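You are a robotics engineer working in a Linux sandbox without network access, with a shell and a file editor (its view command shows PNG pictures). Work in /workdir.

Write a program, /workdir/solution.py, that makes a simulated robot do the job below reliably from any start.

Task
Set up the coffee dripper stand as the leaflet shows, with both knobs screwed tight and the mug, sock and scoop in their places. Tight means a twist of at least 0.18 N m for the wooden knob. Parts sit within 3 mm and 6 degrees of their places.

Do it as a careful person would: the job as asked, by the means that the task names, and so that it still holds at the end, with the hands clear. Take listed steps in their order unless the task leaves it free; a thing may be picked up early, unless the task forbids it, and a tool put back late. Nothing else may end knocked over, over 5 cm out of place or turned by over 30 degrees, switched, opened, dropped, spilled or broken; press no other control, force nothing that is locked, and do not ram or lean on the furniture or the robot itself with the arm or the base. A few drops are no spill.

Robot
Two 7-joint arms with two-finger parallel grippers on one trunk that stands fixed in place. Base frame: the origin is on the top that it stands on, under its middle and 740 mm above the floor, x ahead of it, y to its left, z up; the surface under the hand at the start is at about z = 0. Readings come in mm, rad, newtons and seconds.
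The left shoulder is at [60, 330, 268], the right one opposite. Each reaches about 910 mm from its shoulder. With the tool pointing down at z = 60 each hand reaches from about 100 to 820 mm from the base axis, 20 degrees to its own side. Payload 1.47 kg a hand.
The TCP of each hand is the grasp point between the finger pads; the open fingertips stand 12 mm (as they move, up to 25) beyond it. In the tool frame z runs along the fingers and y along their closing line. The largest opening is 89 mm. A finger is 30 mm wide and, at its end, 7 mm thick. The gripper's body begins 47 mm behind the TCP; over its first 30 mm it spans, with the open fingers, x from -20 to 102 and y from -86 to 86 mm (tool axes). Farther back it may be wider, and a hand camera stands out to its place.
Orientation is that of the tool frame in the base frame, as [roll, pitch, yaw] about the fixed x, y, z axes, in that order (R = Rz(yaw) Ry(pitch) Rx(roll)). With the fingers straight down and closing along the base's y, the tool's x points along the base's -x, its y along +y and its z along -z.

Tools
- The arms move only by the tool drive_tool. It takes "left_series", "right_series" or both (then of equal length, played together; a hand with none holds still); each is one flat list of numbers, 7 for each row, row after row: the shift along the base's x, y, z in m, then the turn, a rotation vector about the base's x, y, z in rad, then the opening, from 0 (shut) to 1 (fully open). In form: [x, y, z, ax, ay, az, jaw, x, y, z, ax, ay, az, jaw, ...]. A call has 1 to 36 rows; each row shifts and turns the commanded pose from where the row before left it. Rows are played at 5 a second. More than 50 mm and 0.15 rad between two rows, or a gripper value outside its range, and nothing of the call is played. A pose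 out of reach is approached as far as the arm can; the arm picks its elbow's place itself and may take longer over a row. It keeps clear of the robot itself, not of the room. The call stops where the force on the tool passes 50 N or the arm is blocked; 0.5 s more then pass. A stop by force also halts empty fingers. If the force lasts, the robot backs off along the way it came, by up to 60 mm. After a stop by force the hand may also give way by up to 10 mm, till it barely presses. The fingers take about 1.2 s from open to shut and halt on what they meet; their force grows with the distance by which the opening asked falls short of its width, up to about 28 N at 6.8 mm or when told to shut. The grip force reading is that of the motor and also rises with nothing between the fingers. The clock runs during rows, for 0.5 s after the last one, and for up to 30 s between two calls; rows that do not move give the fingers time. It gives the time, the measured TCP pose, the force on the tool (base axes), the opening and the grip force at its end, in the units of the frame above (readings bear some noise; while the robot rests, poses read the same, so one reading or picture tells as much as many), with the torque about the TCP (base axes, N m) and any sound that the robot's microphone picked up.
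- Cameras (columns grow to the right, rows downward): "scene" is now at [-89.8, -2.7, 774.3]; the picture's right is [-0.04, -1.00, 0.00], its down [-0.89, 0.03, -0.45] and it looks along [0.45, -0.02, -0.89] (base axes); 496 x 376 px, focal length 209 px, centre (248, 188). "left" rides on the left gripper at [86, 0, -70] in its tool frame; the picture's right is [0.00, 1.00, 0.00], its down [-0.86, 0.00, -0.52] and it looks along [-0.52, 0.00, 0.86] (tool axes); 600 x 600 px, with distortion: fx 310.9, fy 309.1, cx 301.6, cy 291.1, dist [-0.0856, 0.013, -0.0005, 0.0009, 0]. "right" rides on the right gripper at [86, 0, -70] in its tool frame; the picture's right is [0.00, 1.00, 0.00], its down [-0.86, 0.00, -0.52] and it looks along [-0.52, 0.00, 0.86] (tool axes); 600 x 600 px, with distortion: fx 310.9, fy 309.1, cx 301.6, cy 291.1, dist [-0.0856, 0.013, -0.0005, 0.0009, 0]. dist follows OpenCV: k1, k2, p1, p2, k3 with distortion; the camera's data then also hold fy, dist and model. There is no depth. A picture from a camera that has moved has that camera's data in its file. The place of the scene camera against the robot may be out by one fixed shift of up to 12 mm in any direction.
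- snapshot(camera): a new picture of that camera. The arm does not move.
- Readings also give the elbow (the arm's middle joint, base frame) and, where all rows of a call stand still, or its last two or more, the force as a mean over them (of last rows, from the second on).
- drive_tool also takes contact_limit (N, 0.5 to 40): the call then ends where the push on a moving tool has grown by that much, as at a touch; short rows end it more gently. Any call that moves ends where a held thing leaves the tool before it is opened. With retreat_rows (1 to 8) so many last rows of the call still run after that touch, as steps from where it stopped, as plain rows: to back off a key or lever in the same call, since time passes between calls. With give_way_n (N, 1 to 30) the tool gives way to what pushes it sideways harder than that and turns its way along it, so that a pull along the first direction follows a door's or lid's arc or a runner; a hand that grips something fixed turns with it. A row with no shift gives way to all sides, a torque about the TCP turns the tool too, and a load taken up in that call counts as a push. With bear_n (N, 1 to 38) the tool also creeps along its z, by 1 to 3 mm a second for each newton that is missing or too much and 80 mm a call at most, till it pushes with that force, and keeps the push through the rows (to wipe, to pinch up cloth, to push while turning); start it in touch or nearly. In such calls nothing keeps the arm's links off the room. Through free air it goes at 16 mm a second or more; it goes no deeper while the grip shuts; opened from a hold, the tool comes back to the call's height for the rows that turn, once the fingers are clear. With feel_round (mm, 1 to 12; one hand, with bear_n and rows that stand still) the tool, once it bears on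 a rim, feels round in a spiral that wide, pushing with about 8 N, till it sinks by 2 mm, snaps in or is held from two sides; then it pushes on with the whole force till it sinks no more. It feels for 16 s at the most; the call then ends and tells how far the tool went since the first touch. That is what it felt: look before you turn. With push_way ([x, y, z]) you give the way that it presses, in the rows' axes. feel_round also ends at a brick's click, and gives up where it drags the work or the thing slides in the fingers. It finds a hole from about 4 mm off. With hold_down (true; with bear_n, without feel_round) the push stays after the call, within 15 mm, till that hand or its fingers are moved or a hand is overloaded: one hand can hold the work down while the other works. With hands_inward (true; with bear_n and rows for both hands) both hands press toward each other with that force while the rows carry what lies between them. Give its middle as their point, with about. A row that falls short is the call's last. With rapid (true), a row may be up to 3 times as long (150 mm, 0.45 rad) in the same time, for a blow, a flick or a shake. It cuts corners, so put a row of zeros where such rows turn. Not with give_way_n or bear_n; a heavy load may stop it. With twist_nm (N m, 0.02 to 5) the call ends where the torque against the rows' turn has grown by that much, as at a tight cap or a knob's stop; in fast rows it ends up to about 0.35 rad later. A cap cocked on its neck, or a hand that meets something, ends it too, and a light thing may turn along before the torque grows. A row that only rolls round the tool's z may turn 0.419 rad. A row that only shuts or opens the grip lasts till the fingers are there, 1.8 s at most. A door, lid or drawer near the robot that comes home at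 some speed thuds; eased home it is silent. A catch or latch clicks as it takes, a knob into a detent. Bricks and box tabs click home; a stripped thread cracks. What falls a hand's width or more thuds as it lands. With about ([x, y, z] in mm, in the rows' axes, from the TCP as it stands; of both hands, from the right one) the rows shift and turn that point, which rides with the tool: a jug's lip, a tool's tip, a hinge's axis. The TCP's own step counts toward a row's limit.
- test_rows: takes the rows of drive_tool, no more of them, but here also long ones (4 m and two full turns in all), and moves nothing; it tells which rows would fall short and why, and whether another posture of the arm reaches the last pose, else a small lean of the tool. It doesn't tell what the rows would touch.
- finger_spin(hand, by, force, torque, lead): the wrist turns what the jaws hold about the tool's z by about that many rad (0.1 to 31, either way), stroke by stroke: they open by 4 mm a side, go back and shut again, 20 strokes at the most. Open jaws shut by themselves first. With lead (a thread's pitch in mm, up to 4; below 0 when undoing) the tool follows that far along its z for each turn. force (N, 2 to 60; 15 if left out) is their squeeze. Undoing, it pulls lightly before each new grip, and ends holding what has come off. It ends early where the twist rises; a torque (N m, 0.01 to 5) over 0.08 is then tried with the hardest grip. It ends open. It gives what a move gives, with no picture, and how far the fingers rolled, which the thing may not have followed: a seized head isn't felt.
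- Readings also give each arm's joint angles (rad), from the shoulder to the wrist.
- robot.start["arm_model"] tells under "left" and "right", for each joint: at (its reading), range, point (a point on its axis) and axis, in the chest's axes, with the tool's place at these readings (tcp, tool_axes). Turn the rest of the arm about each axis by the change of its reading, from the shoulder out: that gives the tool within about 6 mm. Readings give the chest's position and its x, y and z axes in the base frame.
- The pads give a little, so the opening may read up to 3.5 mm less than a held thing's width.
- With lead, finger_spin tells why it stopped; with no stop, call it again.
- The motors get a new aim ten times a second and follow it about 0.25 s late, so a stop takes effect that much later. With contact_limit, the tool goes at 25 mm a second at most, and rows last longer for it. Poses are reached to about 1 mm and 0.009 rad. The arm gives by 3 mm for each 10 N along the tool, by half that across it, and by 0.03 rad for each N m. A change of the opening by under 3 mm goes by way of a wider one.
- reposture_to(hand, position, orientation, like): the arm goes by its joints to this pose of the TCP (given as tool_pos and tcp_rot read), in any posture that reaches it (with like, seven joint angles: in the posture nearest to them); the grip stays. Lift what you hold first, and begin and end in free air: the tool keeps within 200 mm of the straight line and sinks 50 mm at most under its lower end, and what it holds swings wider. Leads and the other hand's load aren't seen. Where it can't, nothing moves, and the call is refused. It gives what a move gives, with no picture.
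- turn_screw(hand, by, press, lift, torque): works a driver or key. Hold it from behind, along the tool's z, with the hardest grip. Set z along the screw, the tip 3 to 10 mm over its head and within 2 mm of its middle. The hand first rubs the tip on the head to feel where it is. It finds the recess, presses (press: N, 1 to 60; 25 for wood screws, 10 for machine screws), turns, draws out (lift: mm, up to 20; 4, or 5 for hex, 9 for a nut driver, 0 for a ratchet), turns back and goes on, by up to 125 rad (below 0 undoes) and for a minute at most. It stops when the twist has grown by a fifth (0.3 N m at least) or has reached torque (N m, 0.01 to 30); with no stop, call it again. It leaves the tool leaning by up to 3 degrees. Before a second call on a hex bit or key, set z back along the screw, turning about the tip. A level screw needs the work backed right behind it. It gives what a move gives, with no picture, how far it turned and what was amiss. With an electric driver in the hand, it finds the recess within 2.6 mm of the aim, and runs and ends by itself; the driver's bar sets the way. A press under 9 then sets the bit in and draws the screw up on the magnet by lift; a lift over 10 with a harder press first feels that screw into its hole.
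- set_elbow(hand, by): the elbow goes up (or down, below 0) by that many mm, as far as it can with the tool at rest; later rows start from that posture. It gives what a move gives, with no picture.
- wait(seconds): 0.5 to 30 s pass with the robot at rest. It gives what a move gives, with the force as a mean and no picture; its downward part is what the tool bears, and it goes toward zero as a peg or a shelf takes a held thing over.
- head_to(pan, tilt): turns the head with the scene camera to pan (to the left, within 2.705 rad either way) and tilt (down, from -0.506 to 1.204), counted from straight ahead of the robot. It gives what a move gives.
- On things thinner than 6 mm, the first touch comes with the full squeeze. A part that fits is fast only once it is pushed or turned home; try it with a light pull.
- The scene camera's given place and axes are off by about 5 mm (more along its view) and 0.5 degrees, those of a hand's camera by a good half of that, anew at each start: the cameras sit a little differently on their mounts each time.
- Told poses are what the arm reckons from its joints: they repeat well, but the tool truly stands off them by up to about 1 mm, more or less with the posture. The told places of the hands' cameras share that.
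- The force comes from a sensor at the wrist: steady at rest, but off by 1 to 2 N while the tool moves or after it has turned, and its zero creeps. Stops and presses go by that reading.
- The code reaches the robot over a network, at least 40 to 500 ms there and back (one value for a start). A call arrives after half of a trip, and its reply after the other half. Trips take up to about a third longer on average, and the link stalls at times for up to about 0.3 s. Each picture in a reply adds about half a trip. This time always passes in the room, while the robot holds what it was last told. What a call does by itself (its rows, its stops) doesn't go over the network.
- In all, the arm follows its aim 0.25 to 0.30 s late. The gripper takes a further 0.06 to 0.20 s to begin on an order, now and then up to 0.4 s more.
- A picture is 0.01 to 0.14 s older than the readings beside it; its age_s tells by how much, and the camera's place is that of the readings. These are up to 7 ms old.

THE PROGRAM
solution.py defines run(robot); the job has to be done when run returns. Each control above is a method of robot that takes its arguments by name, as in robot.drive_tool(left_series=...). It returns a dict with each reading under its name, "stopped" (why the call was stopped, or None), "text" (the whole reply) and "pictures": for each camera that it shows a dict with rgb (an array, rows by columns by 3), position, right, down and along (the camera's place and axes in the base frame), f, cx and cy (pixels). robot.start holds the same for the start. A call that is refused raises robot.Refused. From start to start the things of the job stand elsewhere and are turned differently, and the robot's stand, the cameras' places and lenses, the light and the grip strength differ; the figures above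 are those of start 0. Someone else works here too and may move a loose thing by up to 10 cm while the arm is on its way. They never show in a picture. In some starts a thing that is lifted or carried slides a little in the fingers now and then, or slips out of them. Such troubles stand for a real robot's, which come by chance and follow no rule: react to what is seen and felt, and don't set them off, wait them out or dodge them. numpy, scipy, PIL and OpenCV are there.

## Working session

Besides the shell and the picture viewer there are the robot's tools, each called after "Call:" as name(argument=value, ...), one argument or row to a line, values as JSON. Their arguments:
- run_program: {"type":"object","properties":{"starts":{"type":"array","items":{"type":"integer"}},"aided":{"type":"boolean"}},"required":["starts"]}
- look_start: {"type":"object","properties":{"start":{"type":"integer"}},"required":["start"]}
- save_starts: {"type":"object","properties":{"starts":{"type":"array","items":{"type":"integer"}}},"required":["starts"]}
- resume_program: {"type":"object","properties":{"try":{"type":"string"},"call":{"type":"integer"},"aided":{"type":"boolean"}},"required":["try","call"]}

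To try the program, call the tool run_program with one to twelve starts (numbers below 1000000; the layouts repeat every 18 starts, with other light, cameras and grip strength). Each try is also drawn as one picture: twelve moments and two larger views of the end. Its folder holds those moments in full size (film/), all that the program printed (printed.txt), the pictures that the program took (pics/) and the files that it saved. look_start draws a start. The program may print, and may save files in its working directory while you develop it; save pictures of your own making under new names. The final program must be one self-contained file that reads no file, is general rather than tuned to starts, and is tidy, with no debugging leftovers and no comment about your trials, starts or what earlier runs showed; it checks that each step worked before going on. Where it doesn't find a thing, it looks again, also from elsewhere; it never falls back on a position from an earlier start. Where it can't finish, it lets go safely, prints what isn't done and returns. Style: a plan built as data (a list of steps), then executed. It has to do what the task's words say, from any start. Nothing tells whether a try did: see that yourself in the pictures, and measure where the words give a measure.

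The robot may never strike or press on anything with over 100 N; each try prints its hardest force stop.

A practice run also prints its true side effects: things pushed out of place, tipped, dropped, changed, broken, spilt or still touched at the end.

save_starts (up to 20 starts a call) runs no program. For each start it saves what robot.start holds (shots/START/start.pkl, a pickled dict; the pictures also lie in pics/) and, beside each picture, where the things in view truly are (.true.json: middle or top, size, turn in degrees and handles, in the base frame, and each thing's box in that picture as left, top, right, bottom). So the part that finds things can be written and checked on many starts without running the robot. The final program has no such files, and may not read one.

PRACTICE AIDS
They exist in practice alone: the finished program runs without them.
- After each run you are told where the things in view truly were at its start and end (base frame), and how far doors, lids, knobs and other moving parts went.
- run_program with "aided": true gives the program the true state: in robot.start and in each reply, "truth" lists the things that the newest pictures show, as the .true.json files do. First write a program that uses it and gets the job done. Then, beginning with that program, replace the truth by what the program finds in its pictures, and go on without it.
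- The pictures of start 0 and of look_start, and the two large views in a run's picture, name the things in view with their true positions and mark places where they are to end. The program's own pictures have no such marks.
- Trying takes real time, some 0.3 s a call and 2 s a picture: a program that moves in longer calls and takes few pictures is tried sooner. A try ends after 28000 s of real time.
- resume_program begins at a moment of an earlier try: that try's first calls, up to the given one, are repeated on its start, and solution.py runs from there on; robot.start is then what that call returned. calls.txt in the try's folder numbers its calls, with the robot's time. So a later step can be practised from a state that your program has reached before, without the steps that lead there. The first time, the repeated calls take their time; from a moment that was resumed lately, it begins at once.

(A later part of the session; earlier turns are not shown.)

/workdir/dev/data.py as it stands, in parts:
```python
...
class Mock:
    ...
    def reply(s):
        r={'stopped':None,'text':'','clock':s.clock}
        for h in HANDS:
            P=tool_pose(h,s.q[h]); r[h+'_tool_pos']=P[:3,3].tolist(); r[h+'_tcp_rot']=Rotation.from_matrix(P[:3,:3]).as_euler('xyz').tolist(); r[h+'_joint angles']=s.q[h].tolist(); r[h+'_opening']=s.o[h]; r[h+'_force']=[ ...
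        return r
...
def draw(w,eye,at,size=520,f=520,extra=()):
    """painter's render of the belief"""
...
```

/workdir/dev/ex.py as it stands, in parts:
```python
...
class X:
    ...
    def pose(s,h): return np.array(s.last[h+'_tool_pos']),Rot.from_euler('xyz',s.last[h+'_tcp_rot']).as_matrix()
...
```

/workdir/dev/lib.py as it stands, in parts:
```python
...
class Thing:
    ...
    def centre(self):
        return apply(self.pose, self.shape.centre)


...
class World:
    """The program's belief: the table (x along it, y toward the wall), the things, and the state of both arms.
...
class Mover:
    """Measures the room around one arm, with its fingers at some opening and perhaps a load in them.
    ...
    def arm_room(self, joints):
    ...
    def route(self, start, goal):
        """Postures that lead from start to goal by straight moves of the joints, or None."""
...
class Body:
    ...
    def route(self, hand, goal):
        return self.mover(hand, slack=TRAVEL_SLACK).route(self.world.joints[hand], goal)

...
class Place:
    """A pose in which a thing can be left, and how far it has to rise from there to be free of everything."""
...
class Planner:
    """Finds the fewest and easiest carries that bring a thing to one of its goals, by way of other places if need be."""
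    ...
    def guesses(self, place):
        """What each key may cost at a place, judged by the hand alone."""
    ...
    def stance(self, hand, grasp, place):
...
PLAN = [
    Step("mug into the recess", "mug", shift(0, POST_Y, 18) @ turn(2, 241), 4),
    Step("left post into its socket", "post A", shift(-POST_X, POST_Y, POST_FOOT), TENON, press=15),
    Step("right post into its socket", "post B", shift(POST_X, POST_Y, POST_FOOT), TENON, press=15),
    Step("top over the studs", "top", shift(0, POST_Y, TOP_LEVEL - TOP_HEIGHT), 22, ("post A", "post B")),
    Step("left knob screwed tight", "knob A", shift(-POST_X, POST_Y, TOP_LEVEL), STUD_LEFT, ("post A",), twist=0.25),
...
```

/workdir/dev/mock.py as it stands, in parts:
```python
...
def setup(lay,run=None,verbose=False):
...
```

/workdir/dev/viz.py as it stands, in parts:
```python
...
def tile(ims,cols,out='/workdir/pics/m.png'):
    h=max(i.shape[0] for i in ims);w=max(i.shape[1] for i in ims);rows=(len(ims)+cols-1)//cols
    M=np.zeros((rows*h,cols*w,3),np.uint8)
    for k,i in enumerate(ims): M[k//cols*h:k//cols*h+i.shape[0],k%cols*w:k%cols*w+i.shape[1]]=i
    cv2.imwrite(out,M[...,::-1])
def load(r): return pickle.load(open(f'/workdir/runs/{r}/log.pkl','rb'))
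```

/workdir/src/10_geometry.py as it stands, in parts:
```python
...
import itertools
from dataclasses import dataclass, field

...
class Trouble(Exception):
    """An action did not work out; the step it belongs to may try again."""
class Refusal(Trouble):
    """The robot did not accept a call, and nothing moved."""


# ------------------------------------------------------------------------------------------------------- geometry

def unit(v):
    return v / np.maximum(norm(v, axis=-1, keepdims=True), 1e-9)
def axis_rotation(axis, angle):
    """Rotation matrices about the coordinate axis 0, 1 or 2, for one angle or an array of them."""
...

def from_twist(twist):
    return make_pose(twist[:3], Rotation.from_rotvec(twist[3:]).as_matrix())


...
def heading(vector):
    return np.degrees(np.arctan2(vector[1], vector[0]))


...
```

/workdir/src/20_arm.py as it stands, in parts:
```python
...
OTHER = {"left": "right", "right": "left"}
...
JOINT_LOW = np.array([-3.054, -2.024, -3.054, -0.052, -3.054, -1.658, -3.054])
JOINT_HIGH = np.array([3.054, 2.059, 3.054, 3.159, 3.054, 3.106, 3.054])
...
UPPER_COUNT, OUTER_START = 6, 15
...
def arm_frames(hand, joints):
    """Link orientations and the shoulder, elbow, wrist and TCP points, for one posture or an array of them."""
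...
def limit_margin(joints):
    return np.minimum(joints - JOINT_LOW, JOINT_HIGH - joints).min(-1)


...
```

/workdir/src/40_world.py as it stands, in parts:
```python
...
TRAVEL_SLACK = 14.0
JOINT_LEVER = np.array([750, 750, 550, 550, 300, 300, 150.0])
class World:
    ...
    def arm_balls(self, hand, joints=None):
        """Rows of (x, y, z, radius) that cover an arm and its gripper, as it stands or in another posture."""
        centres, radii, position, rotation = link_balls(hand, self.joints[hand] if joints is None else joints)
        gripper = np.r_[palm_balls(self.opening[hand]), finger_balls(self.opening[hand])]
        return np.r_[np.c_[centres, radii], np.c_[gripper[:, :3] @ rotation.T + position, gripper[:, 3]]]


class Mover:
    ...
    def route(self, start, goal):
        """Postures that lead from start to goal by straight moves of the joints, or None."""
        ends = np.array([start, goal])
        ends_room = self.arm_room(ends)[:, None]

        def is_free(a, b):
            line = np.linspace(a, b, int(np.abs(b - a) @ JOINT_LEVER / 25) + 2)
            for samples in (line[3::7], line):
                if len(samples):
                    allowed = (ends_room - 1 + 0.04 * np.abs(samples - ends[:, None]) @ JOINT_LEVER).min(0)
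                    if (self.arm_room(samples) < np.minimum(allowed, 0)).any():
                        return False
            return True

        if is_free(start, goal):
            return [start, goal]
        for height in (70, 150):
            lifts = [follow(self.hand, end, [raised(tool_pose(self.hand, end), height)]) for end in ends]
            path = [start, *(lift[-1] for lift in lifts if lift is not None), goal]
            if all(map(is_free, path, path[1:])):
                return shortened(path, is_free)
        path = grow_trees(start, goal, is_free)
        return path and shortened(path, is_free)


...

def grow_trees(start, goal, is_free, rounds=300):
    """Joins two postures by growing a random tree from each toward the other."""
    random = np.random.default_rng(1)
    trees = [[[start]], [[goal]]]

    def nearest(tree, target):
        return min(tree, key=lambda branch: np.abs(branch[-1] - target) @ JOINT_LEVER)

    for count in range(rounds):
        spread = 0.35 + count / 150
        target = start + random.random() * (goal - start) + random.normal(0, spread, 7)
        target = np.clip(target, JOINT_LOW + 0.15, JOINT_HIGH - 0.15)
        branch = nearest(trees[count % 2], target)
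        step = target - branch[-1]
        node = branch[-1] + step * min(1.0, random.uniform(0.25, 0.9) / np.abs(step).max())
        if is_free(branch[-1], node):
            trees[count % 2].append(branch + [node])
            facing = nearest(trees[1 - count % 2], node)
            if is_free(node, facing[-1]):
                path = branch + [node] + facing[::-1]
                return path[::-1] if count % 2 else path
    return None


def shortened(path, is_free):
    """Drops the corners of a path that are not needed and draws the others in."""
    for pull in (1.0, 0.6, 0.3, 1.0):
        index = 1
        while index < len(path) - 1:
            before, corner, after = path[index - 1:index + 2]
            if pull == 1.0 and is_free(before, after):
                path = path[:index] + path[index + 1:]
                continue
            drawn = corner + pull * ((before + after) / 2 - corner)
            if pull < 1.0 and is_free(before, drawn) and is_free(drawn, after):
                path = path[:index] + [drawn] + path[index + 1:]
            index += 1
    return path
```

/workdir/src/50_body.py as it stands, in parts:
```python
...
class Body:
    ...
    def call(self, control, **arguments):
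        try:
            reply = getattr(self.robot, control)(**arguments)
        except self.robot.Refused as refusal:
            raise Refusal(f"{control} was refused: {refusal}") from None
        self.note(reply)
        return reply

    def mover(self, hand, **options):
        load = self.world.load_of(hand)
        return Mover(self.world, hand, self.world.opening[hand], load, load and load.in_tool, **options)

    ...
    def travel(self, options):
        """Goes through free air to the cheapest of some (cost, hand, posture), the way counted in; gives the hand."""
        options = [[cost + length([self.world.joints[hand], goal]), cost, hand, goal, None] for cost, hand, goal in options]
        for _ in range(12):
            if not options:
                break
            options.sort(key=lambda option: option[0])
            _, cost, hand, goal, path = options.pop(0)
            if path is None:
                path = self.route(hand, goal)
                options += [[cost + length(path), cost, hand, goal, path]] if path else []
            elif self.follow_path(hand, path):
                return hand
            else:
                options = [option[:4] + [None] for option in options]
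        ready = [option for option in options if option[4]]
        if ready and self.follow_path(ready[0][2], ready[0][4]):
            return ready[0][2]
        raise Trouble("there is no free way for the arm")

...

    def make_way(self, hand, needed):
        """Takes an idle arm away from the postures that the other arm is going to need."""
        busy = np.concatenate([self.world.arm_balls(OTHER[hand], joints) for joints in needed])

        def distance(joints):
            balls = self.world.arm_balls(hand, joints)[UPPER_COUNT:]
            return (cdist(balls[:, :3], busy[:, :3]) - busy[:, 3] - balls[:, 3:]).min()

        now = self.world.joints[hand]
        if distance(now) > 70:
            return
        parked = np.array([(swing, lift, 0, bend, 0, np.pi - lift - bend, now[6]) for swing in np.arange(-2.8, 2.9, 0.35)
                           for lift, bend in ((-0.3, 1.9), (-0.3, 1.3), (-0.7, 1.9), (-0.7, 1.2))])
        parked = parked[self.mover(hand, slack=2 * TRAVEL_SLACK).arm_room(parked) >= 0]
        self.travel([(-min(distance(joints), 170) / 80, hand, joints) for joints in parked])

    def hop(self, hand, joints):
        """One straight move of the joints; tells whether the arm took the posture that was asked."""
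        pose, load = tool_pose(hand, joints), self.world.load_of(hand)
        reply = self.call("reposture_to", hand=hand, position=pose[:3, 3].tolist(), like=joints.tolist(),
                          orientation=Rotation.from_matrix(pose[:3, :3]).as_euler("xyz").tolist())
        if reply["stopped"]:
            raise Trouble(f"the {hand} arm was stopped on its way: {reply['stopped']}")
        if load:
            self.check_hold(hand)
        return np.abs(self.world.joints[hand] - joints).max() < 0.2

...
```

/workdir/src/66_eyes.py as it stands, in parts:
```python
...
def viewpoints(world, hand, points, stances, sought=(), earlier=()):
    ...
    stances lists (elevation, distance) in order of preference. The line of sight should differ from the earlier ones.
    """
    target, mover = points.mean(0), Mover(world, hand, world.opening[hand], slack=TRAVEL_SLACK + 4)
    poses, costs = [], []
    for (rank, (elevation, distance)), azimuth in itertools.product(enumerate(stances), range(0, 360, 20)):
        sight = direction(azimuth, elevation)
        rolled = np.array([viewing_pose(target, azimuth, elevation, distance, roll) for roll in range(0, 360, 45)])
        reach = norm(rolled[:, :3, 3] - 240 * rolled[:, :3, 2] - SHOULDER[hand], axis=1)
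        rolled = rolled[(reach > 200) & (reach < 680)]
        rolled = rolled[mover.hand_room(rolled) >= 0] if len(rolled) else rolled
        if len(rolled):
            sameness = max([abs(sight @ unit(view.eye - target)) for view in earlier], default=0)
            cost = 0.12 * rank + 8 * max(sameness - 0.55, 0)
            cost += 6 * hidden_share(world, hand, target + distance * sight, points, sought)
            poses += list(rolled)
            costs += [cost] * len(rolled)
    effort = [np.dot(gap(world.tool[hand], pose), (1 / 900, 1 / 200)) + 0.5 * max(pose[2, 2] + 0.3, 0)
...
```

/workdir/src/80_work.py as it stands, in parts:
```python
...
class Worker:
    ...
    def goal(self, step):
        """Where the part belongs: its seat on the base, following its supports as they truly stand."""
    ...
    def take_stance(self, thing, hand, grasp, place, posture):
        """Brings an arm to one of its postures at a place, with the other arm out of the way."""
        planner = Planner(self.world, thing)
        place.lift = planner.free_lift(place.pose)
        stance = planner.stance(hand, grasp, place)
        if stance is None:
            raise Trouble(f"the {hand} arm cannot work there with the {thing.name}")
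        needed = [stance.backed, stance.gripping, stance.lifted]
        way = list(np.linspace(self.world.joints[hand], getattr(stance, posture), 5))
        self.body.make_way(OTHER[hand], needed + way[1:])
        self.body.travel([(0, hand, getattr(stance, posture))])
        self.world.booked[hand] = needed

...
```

View /workdir/pics/m.png

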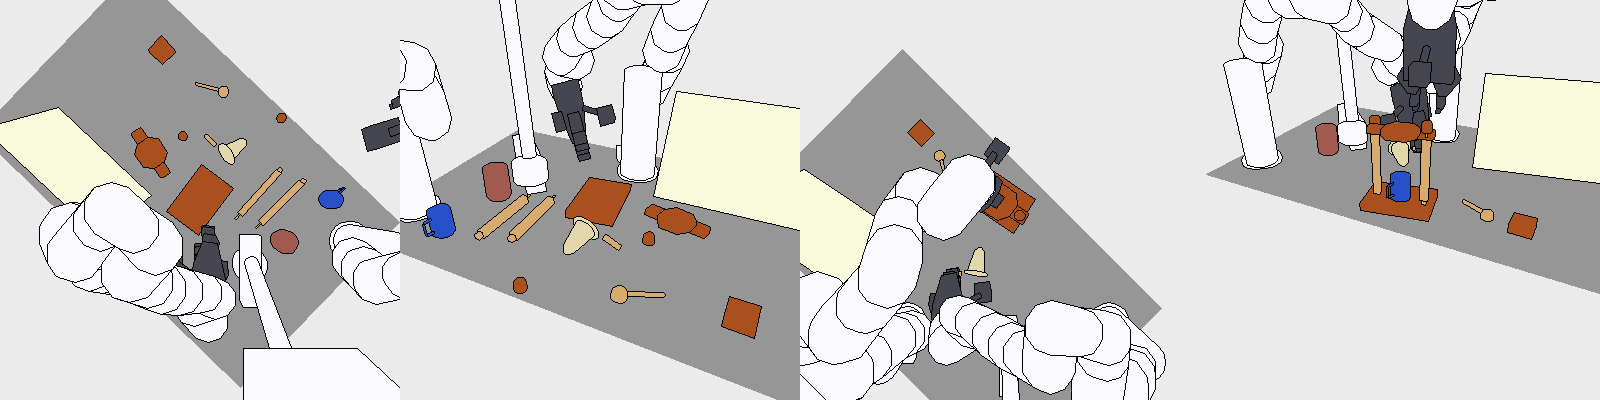

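```bash
cd /workdir/dev; cat > t.py <<'E'
from mock import *
for lay,h in((0,'left'),(11,'left')):
    w,q=pickle.load(open(f'/tmp/fail{lay}.pkl','rb'))
    for t in w.things: t.shape=[x for x in World().things if x.name==t.name][0].shape
    print(q,w.booked)
    mv=Mover(w,h,w.opening[h],slack=14); print(mv.arm_room(q[h][None]),Mover(w,h,w.opening[h],slack=14,alone=True).arm_room(q[h][None]))
    now=q[h]
    parked = np.array([(swing, lift, 0, bend, 0, np.pi - lift - bend, now[6]) for swing in np.arange(-2.8, 2.9, 0.35) for lift, bend in ((-0.3, 1.9), (-0.3, 1.3), (-0.7, 1.9), (-0.7, 1.2))])
    r=Mover(w,h,w.opening[h],slack=28).arm_room(parked); print(r.reshape(-1,4).T.round()); print(arm_frames(h,parked[32:36])[1]['tcp'].round(),limit_margin(parked[32:36]))
    for p in parked[r>0][::5]:
        t=time.time(); path=mv.route(now,p); print(p,path and len(path),round(time.time()-t,2))
E
python3 t.py
```

```text
{'left': array([ 2.41, -0.42, -0.17,  2.9 , -0.65,  1.36, -2.28]), 'right': array([ 0.35, -0.3 ,  0.  ,  1.3 ,  0.  ,  2.14, -1.51])} {'left': [], 'right': []}
[5.88] [5.88]
[[-242. -264. -237. -185.  -90.   23.   40.   40.   40.   40.   40.   40.   40.  -47.  -90.  -37.  -60.]
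 [-152. -166. -143. -106.  -35.    2.    2.    2.    2.    2.    2.    2.    2.  -37.  -88.  -44.  -23.]
 [ -91.  -98.  -78.  -51.   -3.   22.   40.   22.   -5.  -14.  -32.  -30.   -8.   -9.  -24.  -11.  -37.]
 [ -66.  -79.  -58.  -48.  -48.  -48.  -48.  -48.  -48.  -48.  -48.  -48.  -48.  -48.  -48.  -48.  -48.]]
[[444. 330. 384.]
 [346. 330. 567.]
 [279. 330. 475.]
 [ 84. 330. 617.]] [0.77 0.77 0.77 0.46]
[-1.05 -0.3   0.    1.9   0.    1.54 -2.28] 3 0.11
[-0.7  -0.7   0.    1.9   0.    1.94 -2.28] 4 0.06
[ 0.   -0.3   0.    1.3   0.    2.14 -2.28] 3 0.15
[ 1.05 -0.3   0.    1.9   0.    1.54 -2.28] 3 0.13
{'left': array([-0.71,  0.24,  1.35,  1.74, -0.24,  1.35,  0.1 ]), 'right': array([ 1.14,  0.43,  0.29,  2.08, -0.98,  0.77, -2.7 ])} {'left': [], 'right': []}
[-25.45] [20.21]
[[-263. -310. -300. -233. -119.   -5.  -30.  -43.  -36.  -22.    3.  -55. -100.  -26.  -90.  -37.  -50.]
 [-174. -213. -205. -153.  -62.   -5.  -30.  -43.  -36.  -22.    2.    2.    2.  -42.  -88.  -32.   -8.]
 [-114. -145. -140.  -97.  -23.  -36.  -40.  -46.  -40.  -30.  -36.  -36.  -14.   -9.  -24.   26.   21.]
 [ -48.  -48.  -48.  -48.  -48.  -48.  -48.  -48.  -48.  -50.  -48.  -48.  -48.  -48.  -48.  -48.  -48.]]
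[[444. 330. 384.]
 [346. 330. 567.]
 [279. 330. 475.]
 [ 84. 330. 617.]] [1.26 0.96 1.16 0.46]
[ 0.7  -0.3   0.    1.9   0.    1.54  0.1 ] None 0.52
[ 2.8  -0.7   0.    1.9   0.    1.94  0.1 ] None 0.48
```

```bash
cd /workdir; python3 - <<'E'
f='src/40_world.py'; s=open(f).read()
old=s[s.index("        def is_free(a, b):"):s.index("        if is_free(start, goal):")]
new='''        def advance(a, b):
            """b if the move from a to b is free, or else a posture short of what is in the way."""
            line = np.linspace(a, b, int(np.abs(b - a) @ JOINT_LEVER / 25) + 2)
            for first in range(0, len(line), 24):
                samples = line[first:first + 24]
                allowed = (ends_room - 1 + 0.03 * np.abs(samples - ends[:, None]) @ JOINT_LEVER).min(0)
                blocked = self.arm_room(samples) < np.minimum(allowed, 0)
                if blocked.any():
                    return line[int(0.7 * (first + blocked.argmax()))]
            return b

        def is_free(a, b):
            return advance(a, b) is b

'''
s=s.replace(old,new).replace("grow_trees(start, goal, is_free)\n        return","grow_trees(start, goal, advance)\n        return")
old=s[s.index("def grow_trees("):s.index("def shortened(")]
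new='''def folded_postures(roll):
    """Postures with the hand drawn in high up and pointing down, all round the shoulder."""
    return np.array([(swing, lift, 0, bend, 0, np.pi - lift - bend, roll) for swing in np.arange(-2.8, 2.9, 0.35)
                     for lift, bend in ((-0.3, 1.9), (-0.2, 1.4), (-0.6, 1.9))])


def grow_trees(start, goal, advance, rounds=250):
    """Joins two postures by growing a random tree from each toward the other."""
    random = np.random.default_rng(1)
    trees, hubs = [[[start]], [[goal]]], folded_postures((start[6] + goal[6]) / 2)

    def grow(tree, target):
        branch = min(tree, key=lambda branch: np.abs(branch[-1] - target) @ JOINT_LEVER)
        node = advance(branch[-1], target)
        if (node != branch[-1]).any():
            tree.append(branch + [node])
        return branch + [node]

    for count in range(rounds):
        target = start + random.random() * (goal - start)
        if count % 3 == 0:
            target = hubs[np.argmin(np.abs(hubs[:, 0] - target[0]) + random.random(len(hubs)))]
        target = target + random.normal(0, (0.3 + count / 200) * (0.3 if count % 3 == 0 else 1), 7)
        branch = grow(trees[count % 2], np.clip(target, JOINT_LOW + 0.15, JOINT_HIGH - 0.15))
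        facing = grow(trees[1 - count % 2], branch[-1])
        if facing[-1] is branch[-1]:
            path = branch + facing[-2::-1]
            return path[::-1] if count % 2 else path
    return None


'''
s=s.replace(old,new)
open(f,'w').write(s)

f='src/50_body.py'; s=open(f).read()
old=s[s.index("    def make_way("):s.index("    def hop(")]
new='''    def make_way(self, hand, needed, wanted=50.0):
        """Takes an idle arm away from the postures that the other arm is going to need."""
        busy = np.concatenate([self.world.arm_balls(OTHER[hand], joints) for joints in needed])

        def distance(joints):
            balls = self.world.arm_balls(hand, joints)
            gaps = (cdist(balls[:, :3], busy[:, :3]) - busy[:, 3] - balls[:, 3:]).min(1)
            return min(gaps[:UPPER_COUNT].min() * 1.5, gaps[UPPER_COUNT:].min(), 170)

        now = self.world.joints[hand]
        if distance(now) < wanted:
            parked = folded_postures(np.clip(now[6], -2, 2))
            parked = parked[self.mover(hand, slack=1.5 * TRAVEL_SLACK).arm_room(parked) >= 0]
            with suppress(Trouble):
                self.travel([(-distance(joints) / 80 + max(wanted - distance(joints), 0) / 15, hand, joints)
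                             for joints in parked if distance(joints) > distance(now)])

    def reach(self, hand, goal, needed):
        """Brings an arm to a posture; the other arm makes way for that, and for the postures that are needed next."""
        way = list(np.linspace(self.world.joints[hand], goal, 6))
        self.make_way(OTHER[hand], needed + way[2:])
        try:
            self.travel([(0, hand, goal)])
        except Blocked:
            self.make_way(OTHER[hand], needed + way, wanted=150)
            self.travel([(0, hand, goal)])

'''
s=s.replace(old,new).replace('raise Trouble("there is no free way for the arm")','raise Blocked("there is no free way for the arm")').replace("with suppress(Trouble):","with suppress(Blocked):")
s=s.replace('''        reply = self.call("reposture_to", hand=hand, position=pose[:3, 3].tolist(), like=joints.tolist(),
                          orientation=Rotation.from_matrix(pose[:3, :3]).as_euler("xyz").tolist())''','''        reply = self.call("reposture_to", hand=hand, position=pose[:3, 3].tolist(), like=joints.tolist(),
                          orientation=roll_pitch_yaw(pose))''')
open(f,'w').write(s)
f='src/10_geometry.py'; s=open(f).read()
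s=s.replace('''and nothing moved."""
''','''and nothing moved."""


class Blocked(Trouble):
    """No free way was found for an arm."""
''').replace("from dataclasses import dataclass, field","from contextlib import suppress\nfrom dataclasses import dataclass")
s=s.replace('''def from_twist(''','''def roll_pitch_yaw(pose):
    yaw = np.arctan2(pose[1, 0], pose[0, 0])
    rest = axis_rotation(2, -yaw) @ pose[:3, :3]
    return [float(angle) for angle in (np.arctan2(-rest[1, 2], rest[1, 1]), np.arctan2(-rest[2, 0], rest[0, 0]), yaw)]


def from_twist(''')
open(f,'w').write(s)
f='src/80_work.py'; s=open(f).read()
old=s[s.index("        way = list(np.linspace(self.world.joints[hand], getattr"):s.index("        self.world.booked[hand] = needed")]
s=s.replace(old,"        self.body.reach(hand, getattr(stance, posture), needed)\n")
open(f,'w').write(s)
f='src/66_eyes.py'; s=open(f).read()
s=s.replace("(reach > 200)","(reach > 270)")
open(f,'w').write(s)
E
python3 build.py; cd dev; sed -i "s/Rotation.from_matrix(P\[:3,:3\]).as_euler('xyz').tolist()/roll_pitch_yaw(P)/" data.py; export OMP_NUM_THREADS=1 OPENBLAS_NUM_THREADS=1; (timeout 560 python3 mock.py 0 1 2 3 4 > /tmp/a.txt 2>&1 &  timeout 560 python3 mock.py 11 5 6 7 8 > /tmp/b.txt 2>&1; wait); cat /tmp/a.txt /tmp/b.txt
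```

```text
Traceback (most recent call last):
  File "/workdir/dev/mock.py", line 49, in <module>
    with contextlib.redirect_stdout(b): ok=wk.carry_out(st)
                                           ~~~~~~~~~~~~^^^^
  File "/workdir/dev/lib.py", line 1908, in carry_out
    self.pick(thing, leg)
    ~~~~~~~~~^^^^^^^^^^^^
  File "/workdir/dev/mock.py", line 25, in pick
    try: op(t,leg)
         ~~^^^^^^^
  File "/workdir/dev/lib.py", line 1843, in pick
    if body.glide(hand, tool, contact_limit=4):
       ~~~~~~~~~~^^^^^^^^^^^^^^^^^^^^^^^^^^^^^
  File "/workdir/dev/lib.py", line 861, in glide
    return self.play(hand, steps, **options)
           ~~~~~~~~~^^^^^^^^^^^^^^^^^^^^^^^^
  File "/workdir/dev/lib.py", line 849, in play
    stopped = self.call("drive_tool", **{hand + "_series": np.ravel(rows).tolist()}, **options)["stopped"]
              ~~~~~~~~~^^^^^^^^^^^^^^^^^^^^^^^^^^^^^^^^^^^^^^^^^^^^^^^^^^^^^^^^^^^^^^^^^^^^^^^^
  File "/workdir/dev/lib.py", line 835, in call
    reply = getattr(self.robot, control)(**arguments)
  File "/workdir/dev/data.py", line 94, in drive_tool
    assert q is not None,'cannot follow'
           ^^^^^^^^^^^^^
AssertionError: cannot follow
11  mug:l/15h/22s post A:l/11h/9s post B:l/12h/6s top:l/10h/3s knob A:l/10h/8s knob B:l/12h/4s sock:r/19h/13s scoop:/9h/21s FAIL['no way was found to carry the scoop'] | sim 322 cpu 105
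5  mug:r/19h/33s post A:/8h/10s FAIL['no way was found to carry the post A'] | sim 85 cpu 61
6 ['beaker'] mug:l/17h/23s post A:ll/22h/40s['there is no free way for the arm'] post B:l/10h/4s top:l/12h/4s knob A:r/10h/5s knob B:l/11h/9s sock:ll/19h/11s['there is no free way for the arm'] scoop:ll/27h/12s | sim 423 cpu 118
7  mug:r/8h/4s post A:l/11h/4s post B:/8h/12s FAIL['no way was found to carry the post B'] | sim 98 cpu 25
8  mug:l/14h/13s post A:l/12h/4s post B:l/14h/5s top:l/10h/4s knob A:l/11h/7s knob B:l/9h/4s sock:l/13h/7s scoop:llr/37h/39s | sim 412 cpu 93
```

```bash
cd /workdir/dev; cat > diag.py <<'E'
from mock import *
def at_step(lay,k):
    w,m,body,eyes,wk=setup(lay)
    for st in PLAN[:k]: w[st.part].seat=st.seat; w[st.part].pose=w['base'].pose@st.seat
    return w,m,body,eyes,wk
def diag(lay,k):
    w,m,body,eyes,wk=at_step(lay,k); st=PLAN[k]; t=w[st.part]; P=Planner(w,t); print('--',lay,t.name,t.centre.round(),'base',w['base'].centre.round(),heading(w['base'].pose[:3,0]).round(),'grasps',len(P.grasps),'of',len(t.shape.grasps))
    for name,pl in [('src',Place(t.pose))]+[('goal',Place(wk.goal(st)@tw)) for tw in t.shape.twins]:
        g=P.guesses(pl); s=''
        for i,(h,gr) in enumerate(P.keys):
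            if i==len(P.grasps): s+=' | '
            if not np.isfinite(g[i]): s+='.'
            else: x=P.stance(h,gr,pl); s+='x' if x is None else str(min(9,int(x.strain)))
        print(name.ljust(5),s,pl.lift)
    c=w['base'].centre; return [draw(w,c+(0,0,1000),c,400,400)]
if __name__=='__main__':
    ims=[]
    for a in sys.argv[1:]: ims+=diag(*map(int,a.split(',')))
    tile(ims,4)
E
python3 diag.py 5,1 7,2 11,7 0,0
```

```text
-- 5 post A [161. -39.  10.] base [189. 184.  11.] 144.0 grasps 32 of 32
src   ........0....................... | ........1....................... 130.0
goal  .0000000.x110000..........020000 | .0000000......xx..........131000 45.0
goal  .x110000..........020000.0000000 | ......xx..........131000.0000000 45.0
goal  ..........020000.0000000.x110000 | ..........131000.0000000......xx 45.0
goal  ..020000.0000000.x110000........ | ..131000.0000000......xx........ 45.0
-- 7 post B [189. -91.  10.] base [216. 179.  11.] 150.0 grasps 32 of 32
src   ................................ | ................................ 25.0
goal  .............................x00 | .............................x11 45.0
goal  .....................x00........ | .....................x11........ 45.0
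goal  .............x00................ | .............x11................ 45.0
goal  .....x00........................ | .....x11........................ 45.0
-- 11 scoop [568. 213.   9.] base [462.  27.  11.] 56.0 grasps 52 of 52
src   ..............0000000000...0........................ | ..................xx..xx...x........................ 25.0
goal  ..........................................11..11.... | ........xx...1...................................... 45.0
-- 0 mug [ 204. -267.   33.] base [194. 159.  11.] 143.0 grasps 50 of 50
src   104200..00111000...0000022...10000......0000..xx.. | 223321221122222111.211114401.31111..00..1111..00.. 25.0
goal  11001100x2110011002111112200xx22121100.x11111101.0 | 0000000000000000000000000000xx00000000.x000000xx.0 25.0
```

View /workdir/pics/m.png

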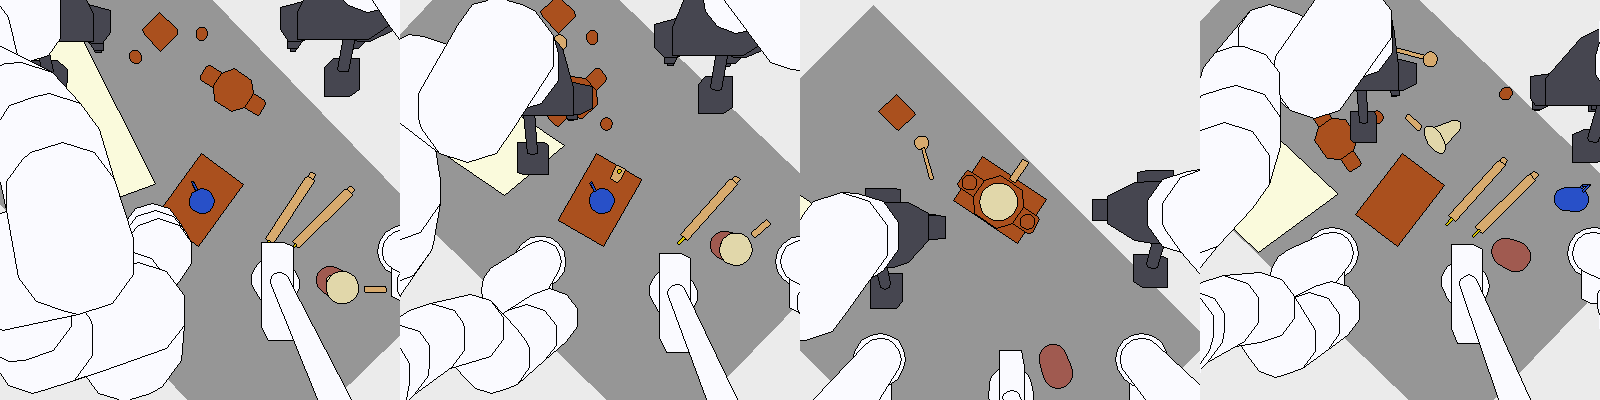

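```bash
cd /workdir; grep -n "post" runs/007_start11/solution.py | head -20; sed -n '/^def run/,$p' runs/007_start11/solution.py | cut -c1-220 | head -50; grep -n "TRUTH\|lift\|held" runs/007_start11/printed.txt | cut -c1-230 | head -20; echo; sed -n '/^def run/,$p' runs/008_start11/solution.py | cut -c1-220 | head -40;  cut -c1-260 runs/008_start11/printed.txt | head -50
```

```text
18:        a.go(h,up(Hg,250)); a.grip(h,.45); a.go(h,up(Hg,60)); a.mv(h,Hg); a.grip(h,0); a.show(h,'post'); a.snap(h,'post held'); a.mv(h,up(Hg,100)); a.go(h,up(Hg,280))
24:        a.go(h,up(Ht,130)); a.go(h,up(Ht,40)); a.mv(h,up(Ht,20)); a.snap(h,'post over'); a.tell('post')
30:        a.tell('post base')
31:        a.grip(h,.5); a.show(h); a.mv(h,a.P(h)@T([0,0,-60])); a.mv(h,up(a.P(h),100)); a.tell('post base')
def run(robot):
    a=Y(robot); z=np.array([0,0,1.])
    B=T([462,27,0],rzd(56))
    a.rep('left',[400,300,330],down(0))
    h='right'
    M=T([208,-233,0],rzd(10))@T([-12,0,0]); G=T([0,0,62],down(0))
    a.go(h,up(M@G,200)); a.go(h,up(M@G,70)); a.mv(h,M@G); a.grip(h,0); a.show(h,'mug'); a.snap(h,'mug held')
    a.mv(h,up(M@G,100)); 
    Mt=B@T([0,5,18],rzd(241))
    a.go(h,up(Mt@G,100)); a.mv(h,up(Mt@G,12)); a.snap(h,'mug over'); a.mv(h,up(Mt@G,-3),step=2,contact_limit=4)
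    a.grip(h,1); a.mv(h,up(Mt@G,100)); a.tell('mug base')
    for (c,yaw),sx,th,k in ((([336,-92,10],46),68,35,0),(([252,-141,10],45),-68,20,0)):
        P=T(c,rzd(yaw)@rx(-np.pi/2))@T([0,0,-111])
        t=np.radians(th); zt=1.5+25*np.cos(t)+16*np.sin(t)
        Rg=down(yaw-90,th); pc=(P@[0,0,156,1])[:3]; Hg=T(pc-Rg[:,2]*(zt-10)/np.cos(t),Rg); G=inv(P)@Hg
        a.go(h,up(Hg,250)); a.grip(h,.45); a.go(h,up(Hg,60)); a.mv(h,Hg); a.grip(h,0); a.show(h,'post'); a.snap(h,'post held'); a.mv(h,up(Hg,100)); a.go(h,up(Hg,280))
        best=None
        for k in range(4):
            Pt=B@T([sx,5,7],rzd(90*k)); Ht=Pt@G; sc=Ht[:2,2]@unit(Ht[:2,3]-SH[h][:2])
            if best is None or sc>best[0]: best=(sc,Ht)
        Ht=best[1]
        a.go(h,up(Ht,130)); a.go(h,up(Ht,40)); a.mv(h,up(Ht,20)); a.snap(h,'post over'); a.tell('post')
        for i in range(6):
            a.mv(h,up(a.P(h),-5),step=1.5,contact_limit=8)
            if a.last['stopped']: break
        print('rest',a.P(h)[2,3]-Ht[2,3])
        a.drive(h,[[0]*7]*10,bear_n=20,feel_round=4,push_way=[0,0,-1]); a.show(h,'feel'); print('rest',(a.P(h)-Ht)[:3,3])
        a.tell('post base')
        a.grip(h,.5); a.show(h); a.mv(h,a.P(h)@T([0,0,-60])); a.mv(h,up(a.P(h),100)); a.tell('post base')
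    a.save()
3:snap 0 mug held
9:   TRUTH {'name': 'dripper base', 'centre': [462.0, 27.0, 11.0], 'size': [190.0, 130.0, 22.0], 'yaw': 56.0, 'tilt': 0, 'foot_top_z': [0.0, 22.0]}
10:   TRUTH {'name': 'enamel mug', 'centre': [463.0, 18.0, 51.0], 'size': [81.0, 57.0, 66.0], 'yaw': -64.0, 'tilt': 0, 'foot_top_z': [18.0, 84.0]}
13:snap 2 post held
17:   TRUTH {'name': 'dripper post', 'centre': [497.0, 90.0, 138.0], 'size': [20.0, 20.0, 222.0], 'yaw': -34.0, 'tilt': 4, 'foot_top_z': [27.0, 250.0]}
18:   TRUTH {'name': 'dripper post', 'centre': [252.0, -141.0, 10.0], 'size': [20.0, 20.0, 222.0], 'yaw': 45.0, 'tilt': 90, 'foot_top_z': [0.0, 20.0]}
28:   TRUTH {'name': 'dripper base', 'centre': [462.0, 27.0, 11.0], 'size': [190.0, 130.0, 22.0], 'yaw': 56.0, 'tilt': 0, 'foot_top_z': [0.0, 22.0]}
29:   TRUTH {'name': 'dripper post', 'centre': [500.0, 92.0, 133.0], 'size': [20.0, 20.0, 222.0], 'yaw': -34.0, 'tilt': 1, 'foot_top_z': [22.0, 244.0]}
30:   TRUTH {'name': 'dripper post', 'centre': [252.0, -141.0, 10.0], 'size': [20.0, 20.0, 222.0], 'yaw': 45.0, 'tilt': 90, 'foot_top_z': [0.0, 20.0]}
34:   TRUTH {'name': 'dripper base', 'centre': [462.0, 27.0, 11.0], 'size': [190.0, 130.0, 22.0], 'yaw': 56.0, 'tilt': 0, 'foot_top_z': [0.0, 22.0]}
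35:   TRUTH {'name': 'dripper post', 'centre': [502.0, 93.0, 133.0], 'size': [20.0, 20.0, 222.0], 'yaw': -34.0, 'tilt': 0, 'foot_top_z': [22.0, 244.0]}
36:   TRUTH {'name': 'dripper post', 'centre': [252.0, -141.0, 10.0], 'size': [20.0, 20.0, 222.0], 'yaw': 45.0, 'tilt': 90, 'foot_top_z': [0.0, 20.0]}
39:snap 4 post held
43:   TRUTH {'name': 'dripper post', 'centre': [502.0, 93.0, 133.0], 'size': [20.0, 20.0, 222.0], 'yaw': -34.0, 'tilt': 0, 'foot_top_z': [22.0, 244.0]}
44:   TRUTH {'name': 'dripper post', 'centre': [421.0, -23.0, 139.0], 'size': [20.0, 20.0, 222.0], 'yaw': -34.0, 'tilt': 3, 'foot_top_z': [28.0, 250.0]}
54:   TRUTH {'name': 'dripper base', 'centre': [462.0, 27.0, 11.0], 'size': [190.0, 130.0, 22.0], 'yaw': 56.0, 'tilt': 0, 'foot_top_z': [0.0, 22.0]}
55:   TRUTH {'name': 'dripper post', 'centre': [502.0, 93.0, 133.0], 'size': [20.0, 20.0, 222.0], 'yaw': -34.0, 'tilt': 0, 'foot_top_z': [22.0, 244.0]}
56:   TRUTH {'name': 'dripper post', 'centre': [425.0, -21.0, 133.0], 'size': [20.0, 20.0, 222.0], 'yaw': -34.0, 'tilt': 1, 'foot_top_z': [22.0, 244.0]}
60:   TRUTH {'name': 'dripper base', 'centre': [462.0, 27.0, 11.0], 'size': [190.0, 130.0, 22.0], 'yaw': 56.0, 'tilt': 0, 'foot_top_z': [0.0, 22.0]}
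61:   TRUTH {'name': 'dripper post', 'centre': [502.0, 93.0, 133.0], 'size': [20.0, 20.0, 222.0], 'yaw': -34.0, 'tilt': 0, 'foot_top_z': [22.0, 244.0]}

def run(robot):
    a=Y(robot); z=np.array([0,0,1.])
    B=T([462,27,0],rzd(56)); h='right'
    for (c,yaw),sx,th,k in ((([336,-92,10],46),68,35,0),(([252,-141,10],45),-68,10,0)):
        P=T(c,rzd(yaw)@rx(-np.pi/2))@T([0,0,-111])
        t=np.radians(th); zt=1.5+25*np.cos(t)+16*np.sin(t)
        Rg=down(yaw-90,th); pc=(P@[0,0,110,1])[:3]; Hg=T(pc-Rg[:,2]*(zt-10)/np.cos(t),Rg)
        if th==35: Hg=T(rzd(yaw)@[0,8,0])@Hg
        if th==10: Hg=Hg@T([0,0,0],rzd(180))
        a.go(h,up(Hg,250)); a.grip(h,.45); a.go(h,up(Hg,60)); a.mv(h,Hg); a.grip(h,0); a.show(h,'post'); G=inv(P)@a.P(h); a.snap(h,'post held'); a.mv(h,up(Hg,100)); a.snap(h,'lift'); a.go(h,up(Hg,280))
        best=None
        for k in range(4):
            Pt=B@T([sx,5,7],rzd(90*k)); Ht=Pt@G; sc=Ht[:2,2]@unit(Ht[:2,3]-SH[h][:2])
            if best is None or sc>best[0]: best=(sc,Ht,Pt)
        Ht=best[1]; print('target',best[2][:3,3])
        a.go(h,up(Ht,150)); a.go(h,up(Ht,40)); a.mv(h,up(Ht,20)); a.snap(h,'post over'); a.tell('post')
        for i in range(3):
            a.drive(h,[[0]*7]*3); E=a.P(h)@inv(up(Ht,20)); print('err',(a.P(h)-up(Ht,20))[:3,3],Rot.from_matrix(E[:3,:3]).as_rotvec(),(a.P(h)@inv(G))[:3,3])
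        for i in range(2):
            a.mv(h,up(Ht,20)); a.drive(h,[[0]*7]*2); E=a.P(h)@inv(up(Ht,20)); print('err2',(a.P(h)-up(Ht,20))[:3,3],Rot.from_matrix(E[:3,:3]).as_rotvec(),(a.P(h)@inv(G))[:3,3])
        a.drive(h,[[0,0,-.001,0,0,0,0]]*30,contact_limit=6); a.show(h,'down')
        print('rest',a.P(h)[2,3]-Ht[2,3])
        a.drive(h,[[0]*7]*10); a.show(h,'still')
        a.drive(h,[[0]*7]*10,bear_n=15,feel_round=4,push_way=[0,0,-1]); a.show(h,'feel'); print('rest',(a.P(h)-Ht)[:3,3])
        a.tell('post base')
        if (a.P(h)-Ht)[2,3]<5:
            a.drive(h,[[0,0,.001,0,0,0,0]]*8,contact_limit=20); a.show(h,'pull'); a.tell('post base')
            a.drive(h,[[0,0,-.001,0,0,0,0]]*20,contact_limit=10); a.show(h,'down')
        a.grip(h,.5); a.show(h); a.mv(h,a.P(h)@T([0,0,-60])); a.mv(h,up(a.P(h),100)); a.tell('post base')
    a.save()
 36.4 [320.2, -76.7, 31.3] [-0.8, 0.4, 1.1] [0.01, -0.03, 0.02] 40.0 0.0 []
post 38.2 [320.2, -76.7, 31.4] [-0.5, 0.5, 0.9] [0.0, -0.02, 0.01] 20.0 27.9 []
snap 0 post held
 40.5 [319.3, -76.2, 131.8] [-0.6, 0.4, 0.5] [0.02, 0.01, 0.01] 20.0 27.9 []
snap 1 lift
target [495.88   86.171   7.   ]
 48.7 [483.9, 68.3, 160.6] [1.1, -2.3, -3.9] [0.53, -0.13, 0.29] 20.0 28.1 []
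snap 2 post over
   TRUTH {'name': 'dripper post', 'centre': [497.0, 88.0, 138.0], 'size': [20.0, 20.0, 222.0], 'yaw': -34.0, 'tilt': 1, 'foot_top_z': [27.0, 249.0]}
   TRUTH {'name': 'dripper post', 'centre': [252.0, -141.0, 10.0], 'size': [20.0, 20.0, 222.0], 'yaw': 45.0, 'tilt': 90, 'foot_top_z': [0.0, 20.0]}
err [-0.038 -0.212  0.806] [-0.001  0.     0.001] [495.818  85.848  27.789]
err [-0.038 -0.212  0.806] [-0.001  0.     0.001] [495.818  85.848  27.789]
err [-0.038 -0.212  0.806] [-0.001  0.     0.001] [495.818  85.848  27.789]
 54.7 [483.9, 68.6, 159.4] [1.3, -2.1, -3.8] [0.52, -0.1, 0.29] 20.0 27.5 []
err2 [-0.038  0.188 -0.394] [-0.001  0.     0.001] [495.818  86.248  26.589]
 56.9 [483.8, 68.4, 160.2] [1.3, -2.2, -4.0] [0.55, -0.11, 0.31] 20.0 27.8 []
err2 [-0.138 -0.112  0.206] [-0.001  0.     0.001] [495.718  85.948  27.189]
down 60.9 [483.8, 68.8, 155.8] [-0.2, -0.1, 0.4] [0.03, 0.0, -0.03] 20.0 27.9 ["stopped in row 9 (right hand): the force on the tool changed by as much as was asked; the commanded pose now lies on the row's line, as far along as the tool got"]
rest 15.806158086626624
still 63.7 [483.8, 68.8, 155.8] [-0.2, -0.1, 0.4] [0.02, 0.0, -0.03] 20.0 28.5 []
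feel 81.1 [483.8, 73.8, 154.6] [0.2, -3.2, 7.0] [-0.27, -0.11, -0.04] 20.0 28.4 ['the right tool went since the first touch: [-0.3, 4.9, -1.0]']
rest [-0.138  5.388 14.606]
   TRUTH {'name': 'dripper base', 'centre': [462.0, 27.0, 11.0], 'size': [190.0, 130.0, 22.0], 'yaw': 56.0, 'tilt': 0, 'foot_top_z': [0.0, 22.0]}
   TRUTH {'name': 'dripper post', 'centre': [496.0, 92.0, 133.0], 'size': [20.0, 20.0, 222.0], 'yaw': -34.0, 'tilt': 1, 'foot_top_z': [22.0, 244.0]}
   TRUTH {'name': 'dripper post', 'centre': [252.0, -141.0, 10.0], 'size': [20.0, 20.0, 222.0], 'yaw': 45.0, 'tilt': 90, 'foot_top_z': [0.0, 20.0]}
 83.5 [483.9, 73.8, 154.6] [0.0, 0.0, -0.2] [0.02, -0.03, -0.01] 44.0 0.0 []
 85.0 [453.5, 33.8, 183.2] [-0.1, -0.3, -0.2] [0.05, -0.02, 0.0] 44.0 0.1 []
 86.9 [453.5, 34.2, 283.1] [-0.3, 0.0, 0.0] [0.02, -0.02, -0.05] 44.0 0.0 []
   TRUTH {'name': 'dripper base', 'centre': [462.0, 27.0, 11.0], 'size': [190.0, 130.0, 22.0], 'yaw': 56.0, 'tilt': 0, 'foot_top_z': [0.0, 22.0]}
   TRUTH {'name': 'dripper post', 'centre': [479.0, 57.0, 123.0], 'size': [20.0, 20.0, 222.0], 'yaw': -34.0, 'tilt': 19, 'foot_top_z': [15.0, 232.0]}
   TRUTH {'name': 'dripper post', 'centre': [252.0, -141.0, 10.0], 'size': [20.0, 20.0, 222.0], 'yaw': 45.0, 'tilt': 90, 'foot_top_z': [0.0, 20.0]}
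 96.1 [250.2, -139.0, 28.8] [-1.5, 0.9, 1.8] [-0.1, -0.18, 0.0] 40.0 0.0 []
post 97.9 [250.4, -139.8, 28.8] [-1.2, 0.9, 2.2] [-0.05, -0.11, -0.01] 20.0 27.4 []
snap 3 post held
 100.4 [250.4, -138.6, 128.9] [-1.3, 1.1, 1.3] [-0.14, -0.15, -0.01] 20.0 27.9 []
snap 4 lift
target [419.83  -26.579   7.   ]
 112.9 [408.5, -41.1, 139.4] [-1.7, 2.0, 2.3] [-0.38, 0.2, -0.36] 20.0 28.0 []
snap 5 post over
   TRUTH {'name': 'dripper post', 'centre': [479.0, 57.0, 123.0], 'size': [20.0, 20.0, 222.0], 'yaw': -34.0, 'tilt': 19, 'foot_top_z': [15.0, 232.0]}
   TRUTH {'name': 'dripper post', 'centre': [420.0, -24.0, 137.0], 'size': [20.0, 20.0, 222.0], 'yaw': -34.0, 'tilt': 1, 'foot_top_z': [26.0, 248.0]}
err [-0.682  0.806 -0.28 ] [ 0.005  0.006 -0.002] [418.546 -25.177  26.747]
err [-0.682  0.806 -0.28 ] [ 0.005  0.006 -0.002] [418.546 -25.177  26.747]
err [-0.682  0.806 -0.28 ] [ 0.005  0.005 -0.003] [418.577 -25.198  26.747]
 118.9 [408.6, -42.5, 140.6] [-1.6, 1.7, 2.3] [-0.38, 0.21, -0.32] 20.0 28.0 []
err2 [-0.582 -0.294  0.42 ] [-0.005 -0.002  0.007] [419.372 -27.326  27.371]
 121.1 [409.4, -42.0, 140.1] [-1.9, 1.9, 2.2] [-0.37, 0.19, -0.38] 20.0 27.9 []
err2 [ 0.418 -0.194 -0.08 ] [ 0.004 -0.002 -0.002] [420.491 -26.364  27.   ]
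down 124.8 [409.2, -42.1, 135.0] [0.2, -0.1, 0.5] [0.01, -0.02, 0.02] 20.0 28.4 ["stopped in row 9 (right hand): the force on the tool changed by as much as was asked; the commanded pose now lies on the row's line, as far along as the tool got"]
rest 15.020101012677685
```

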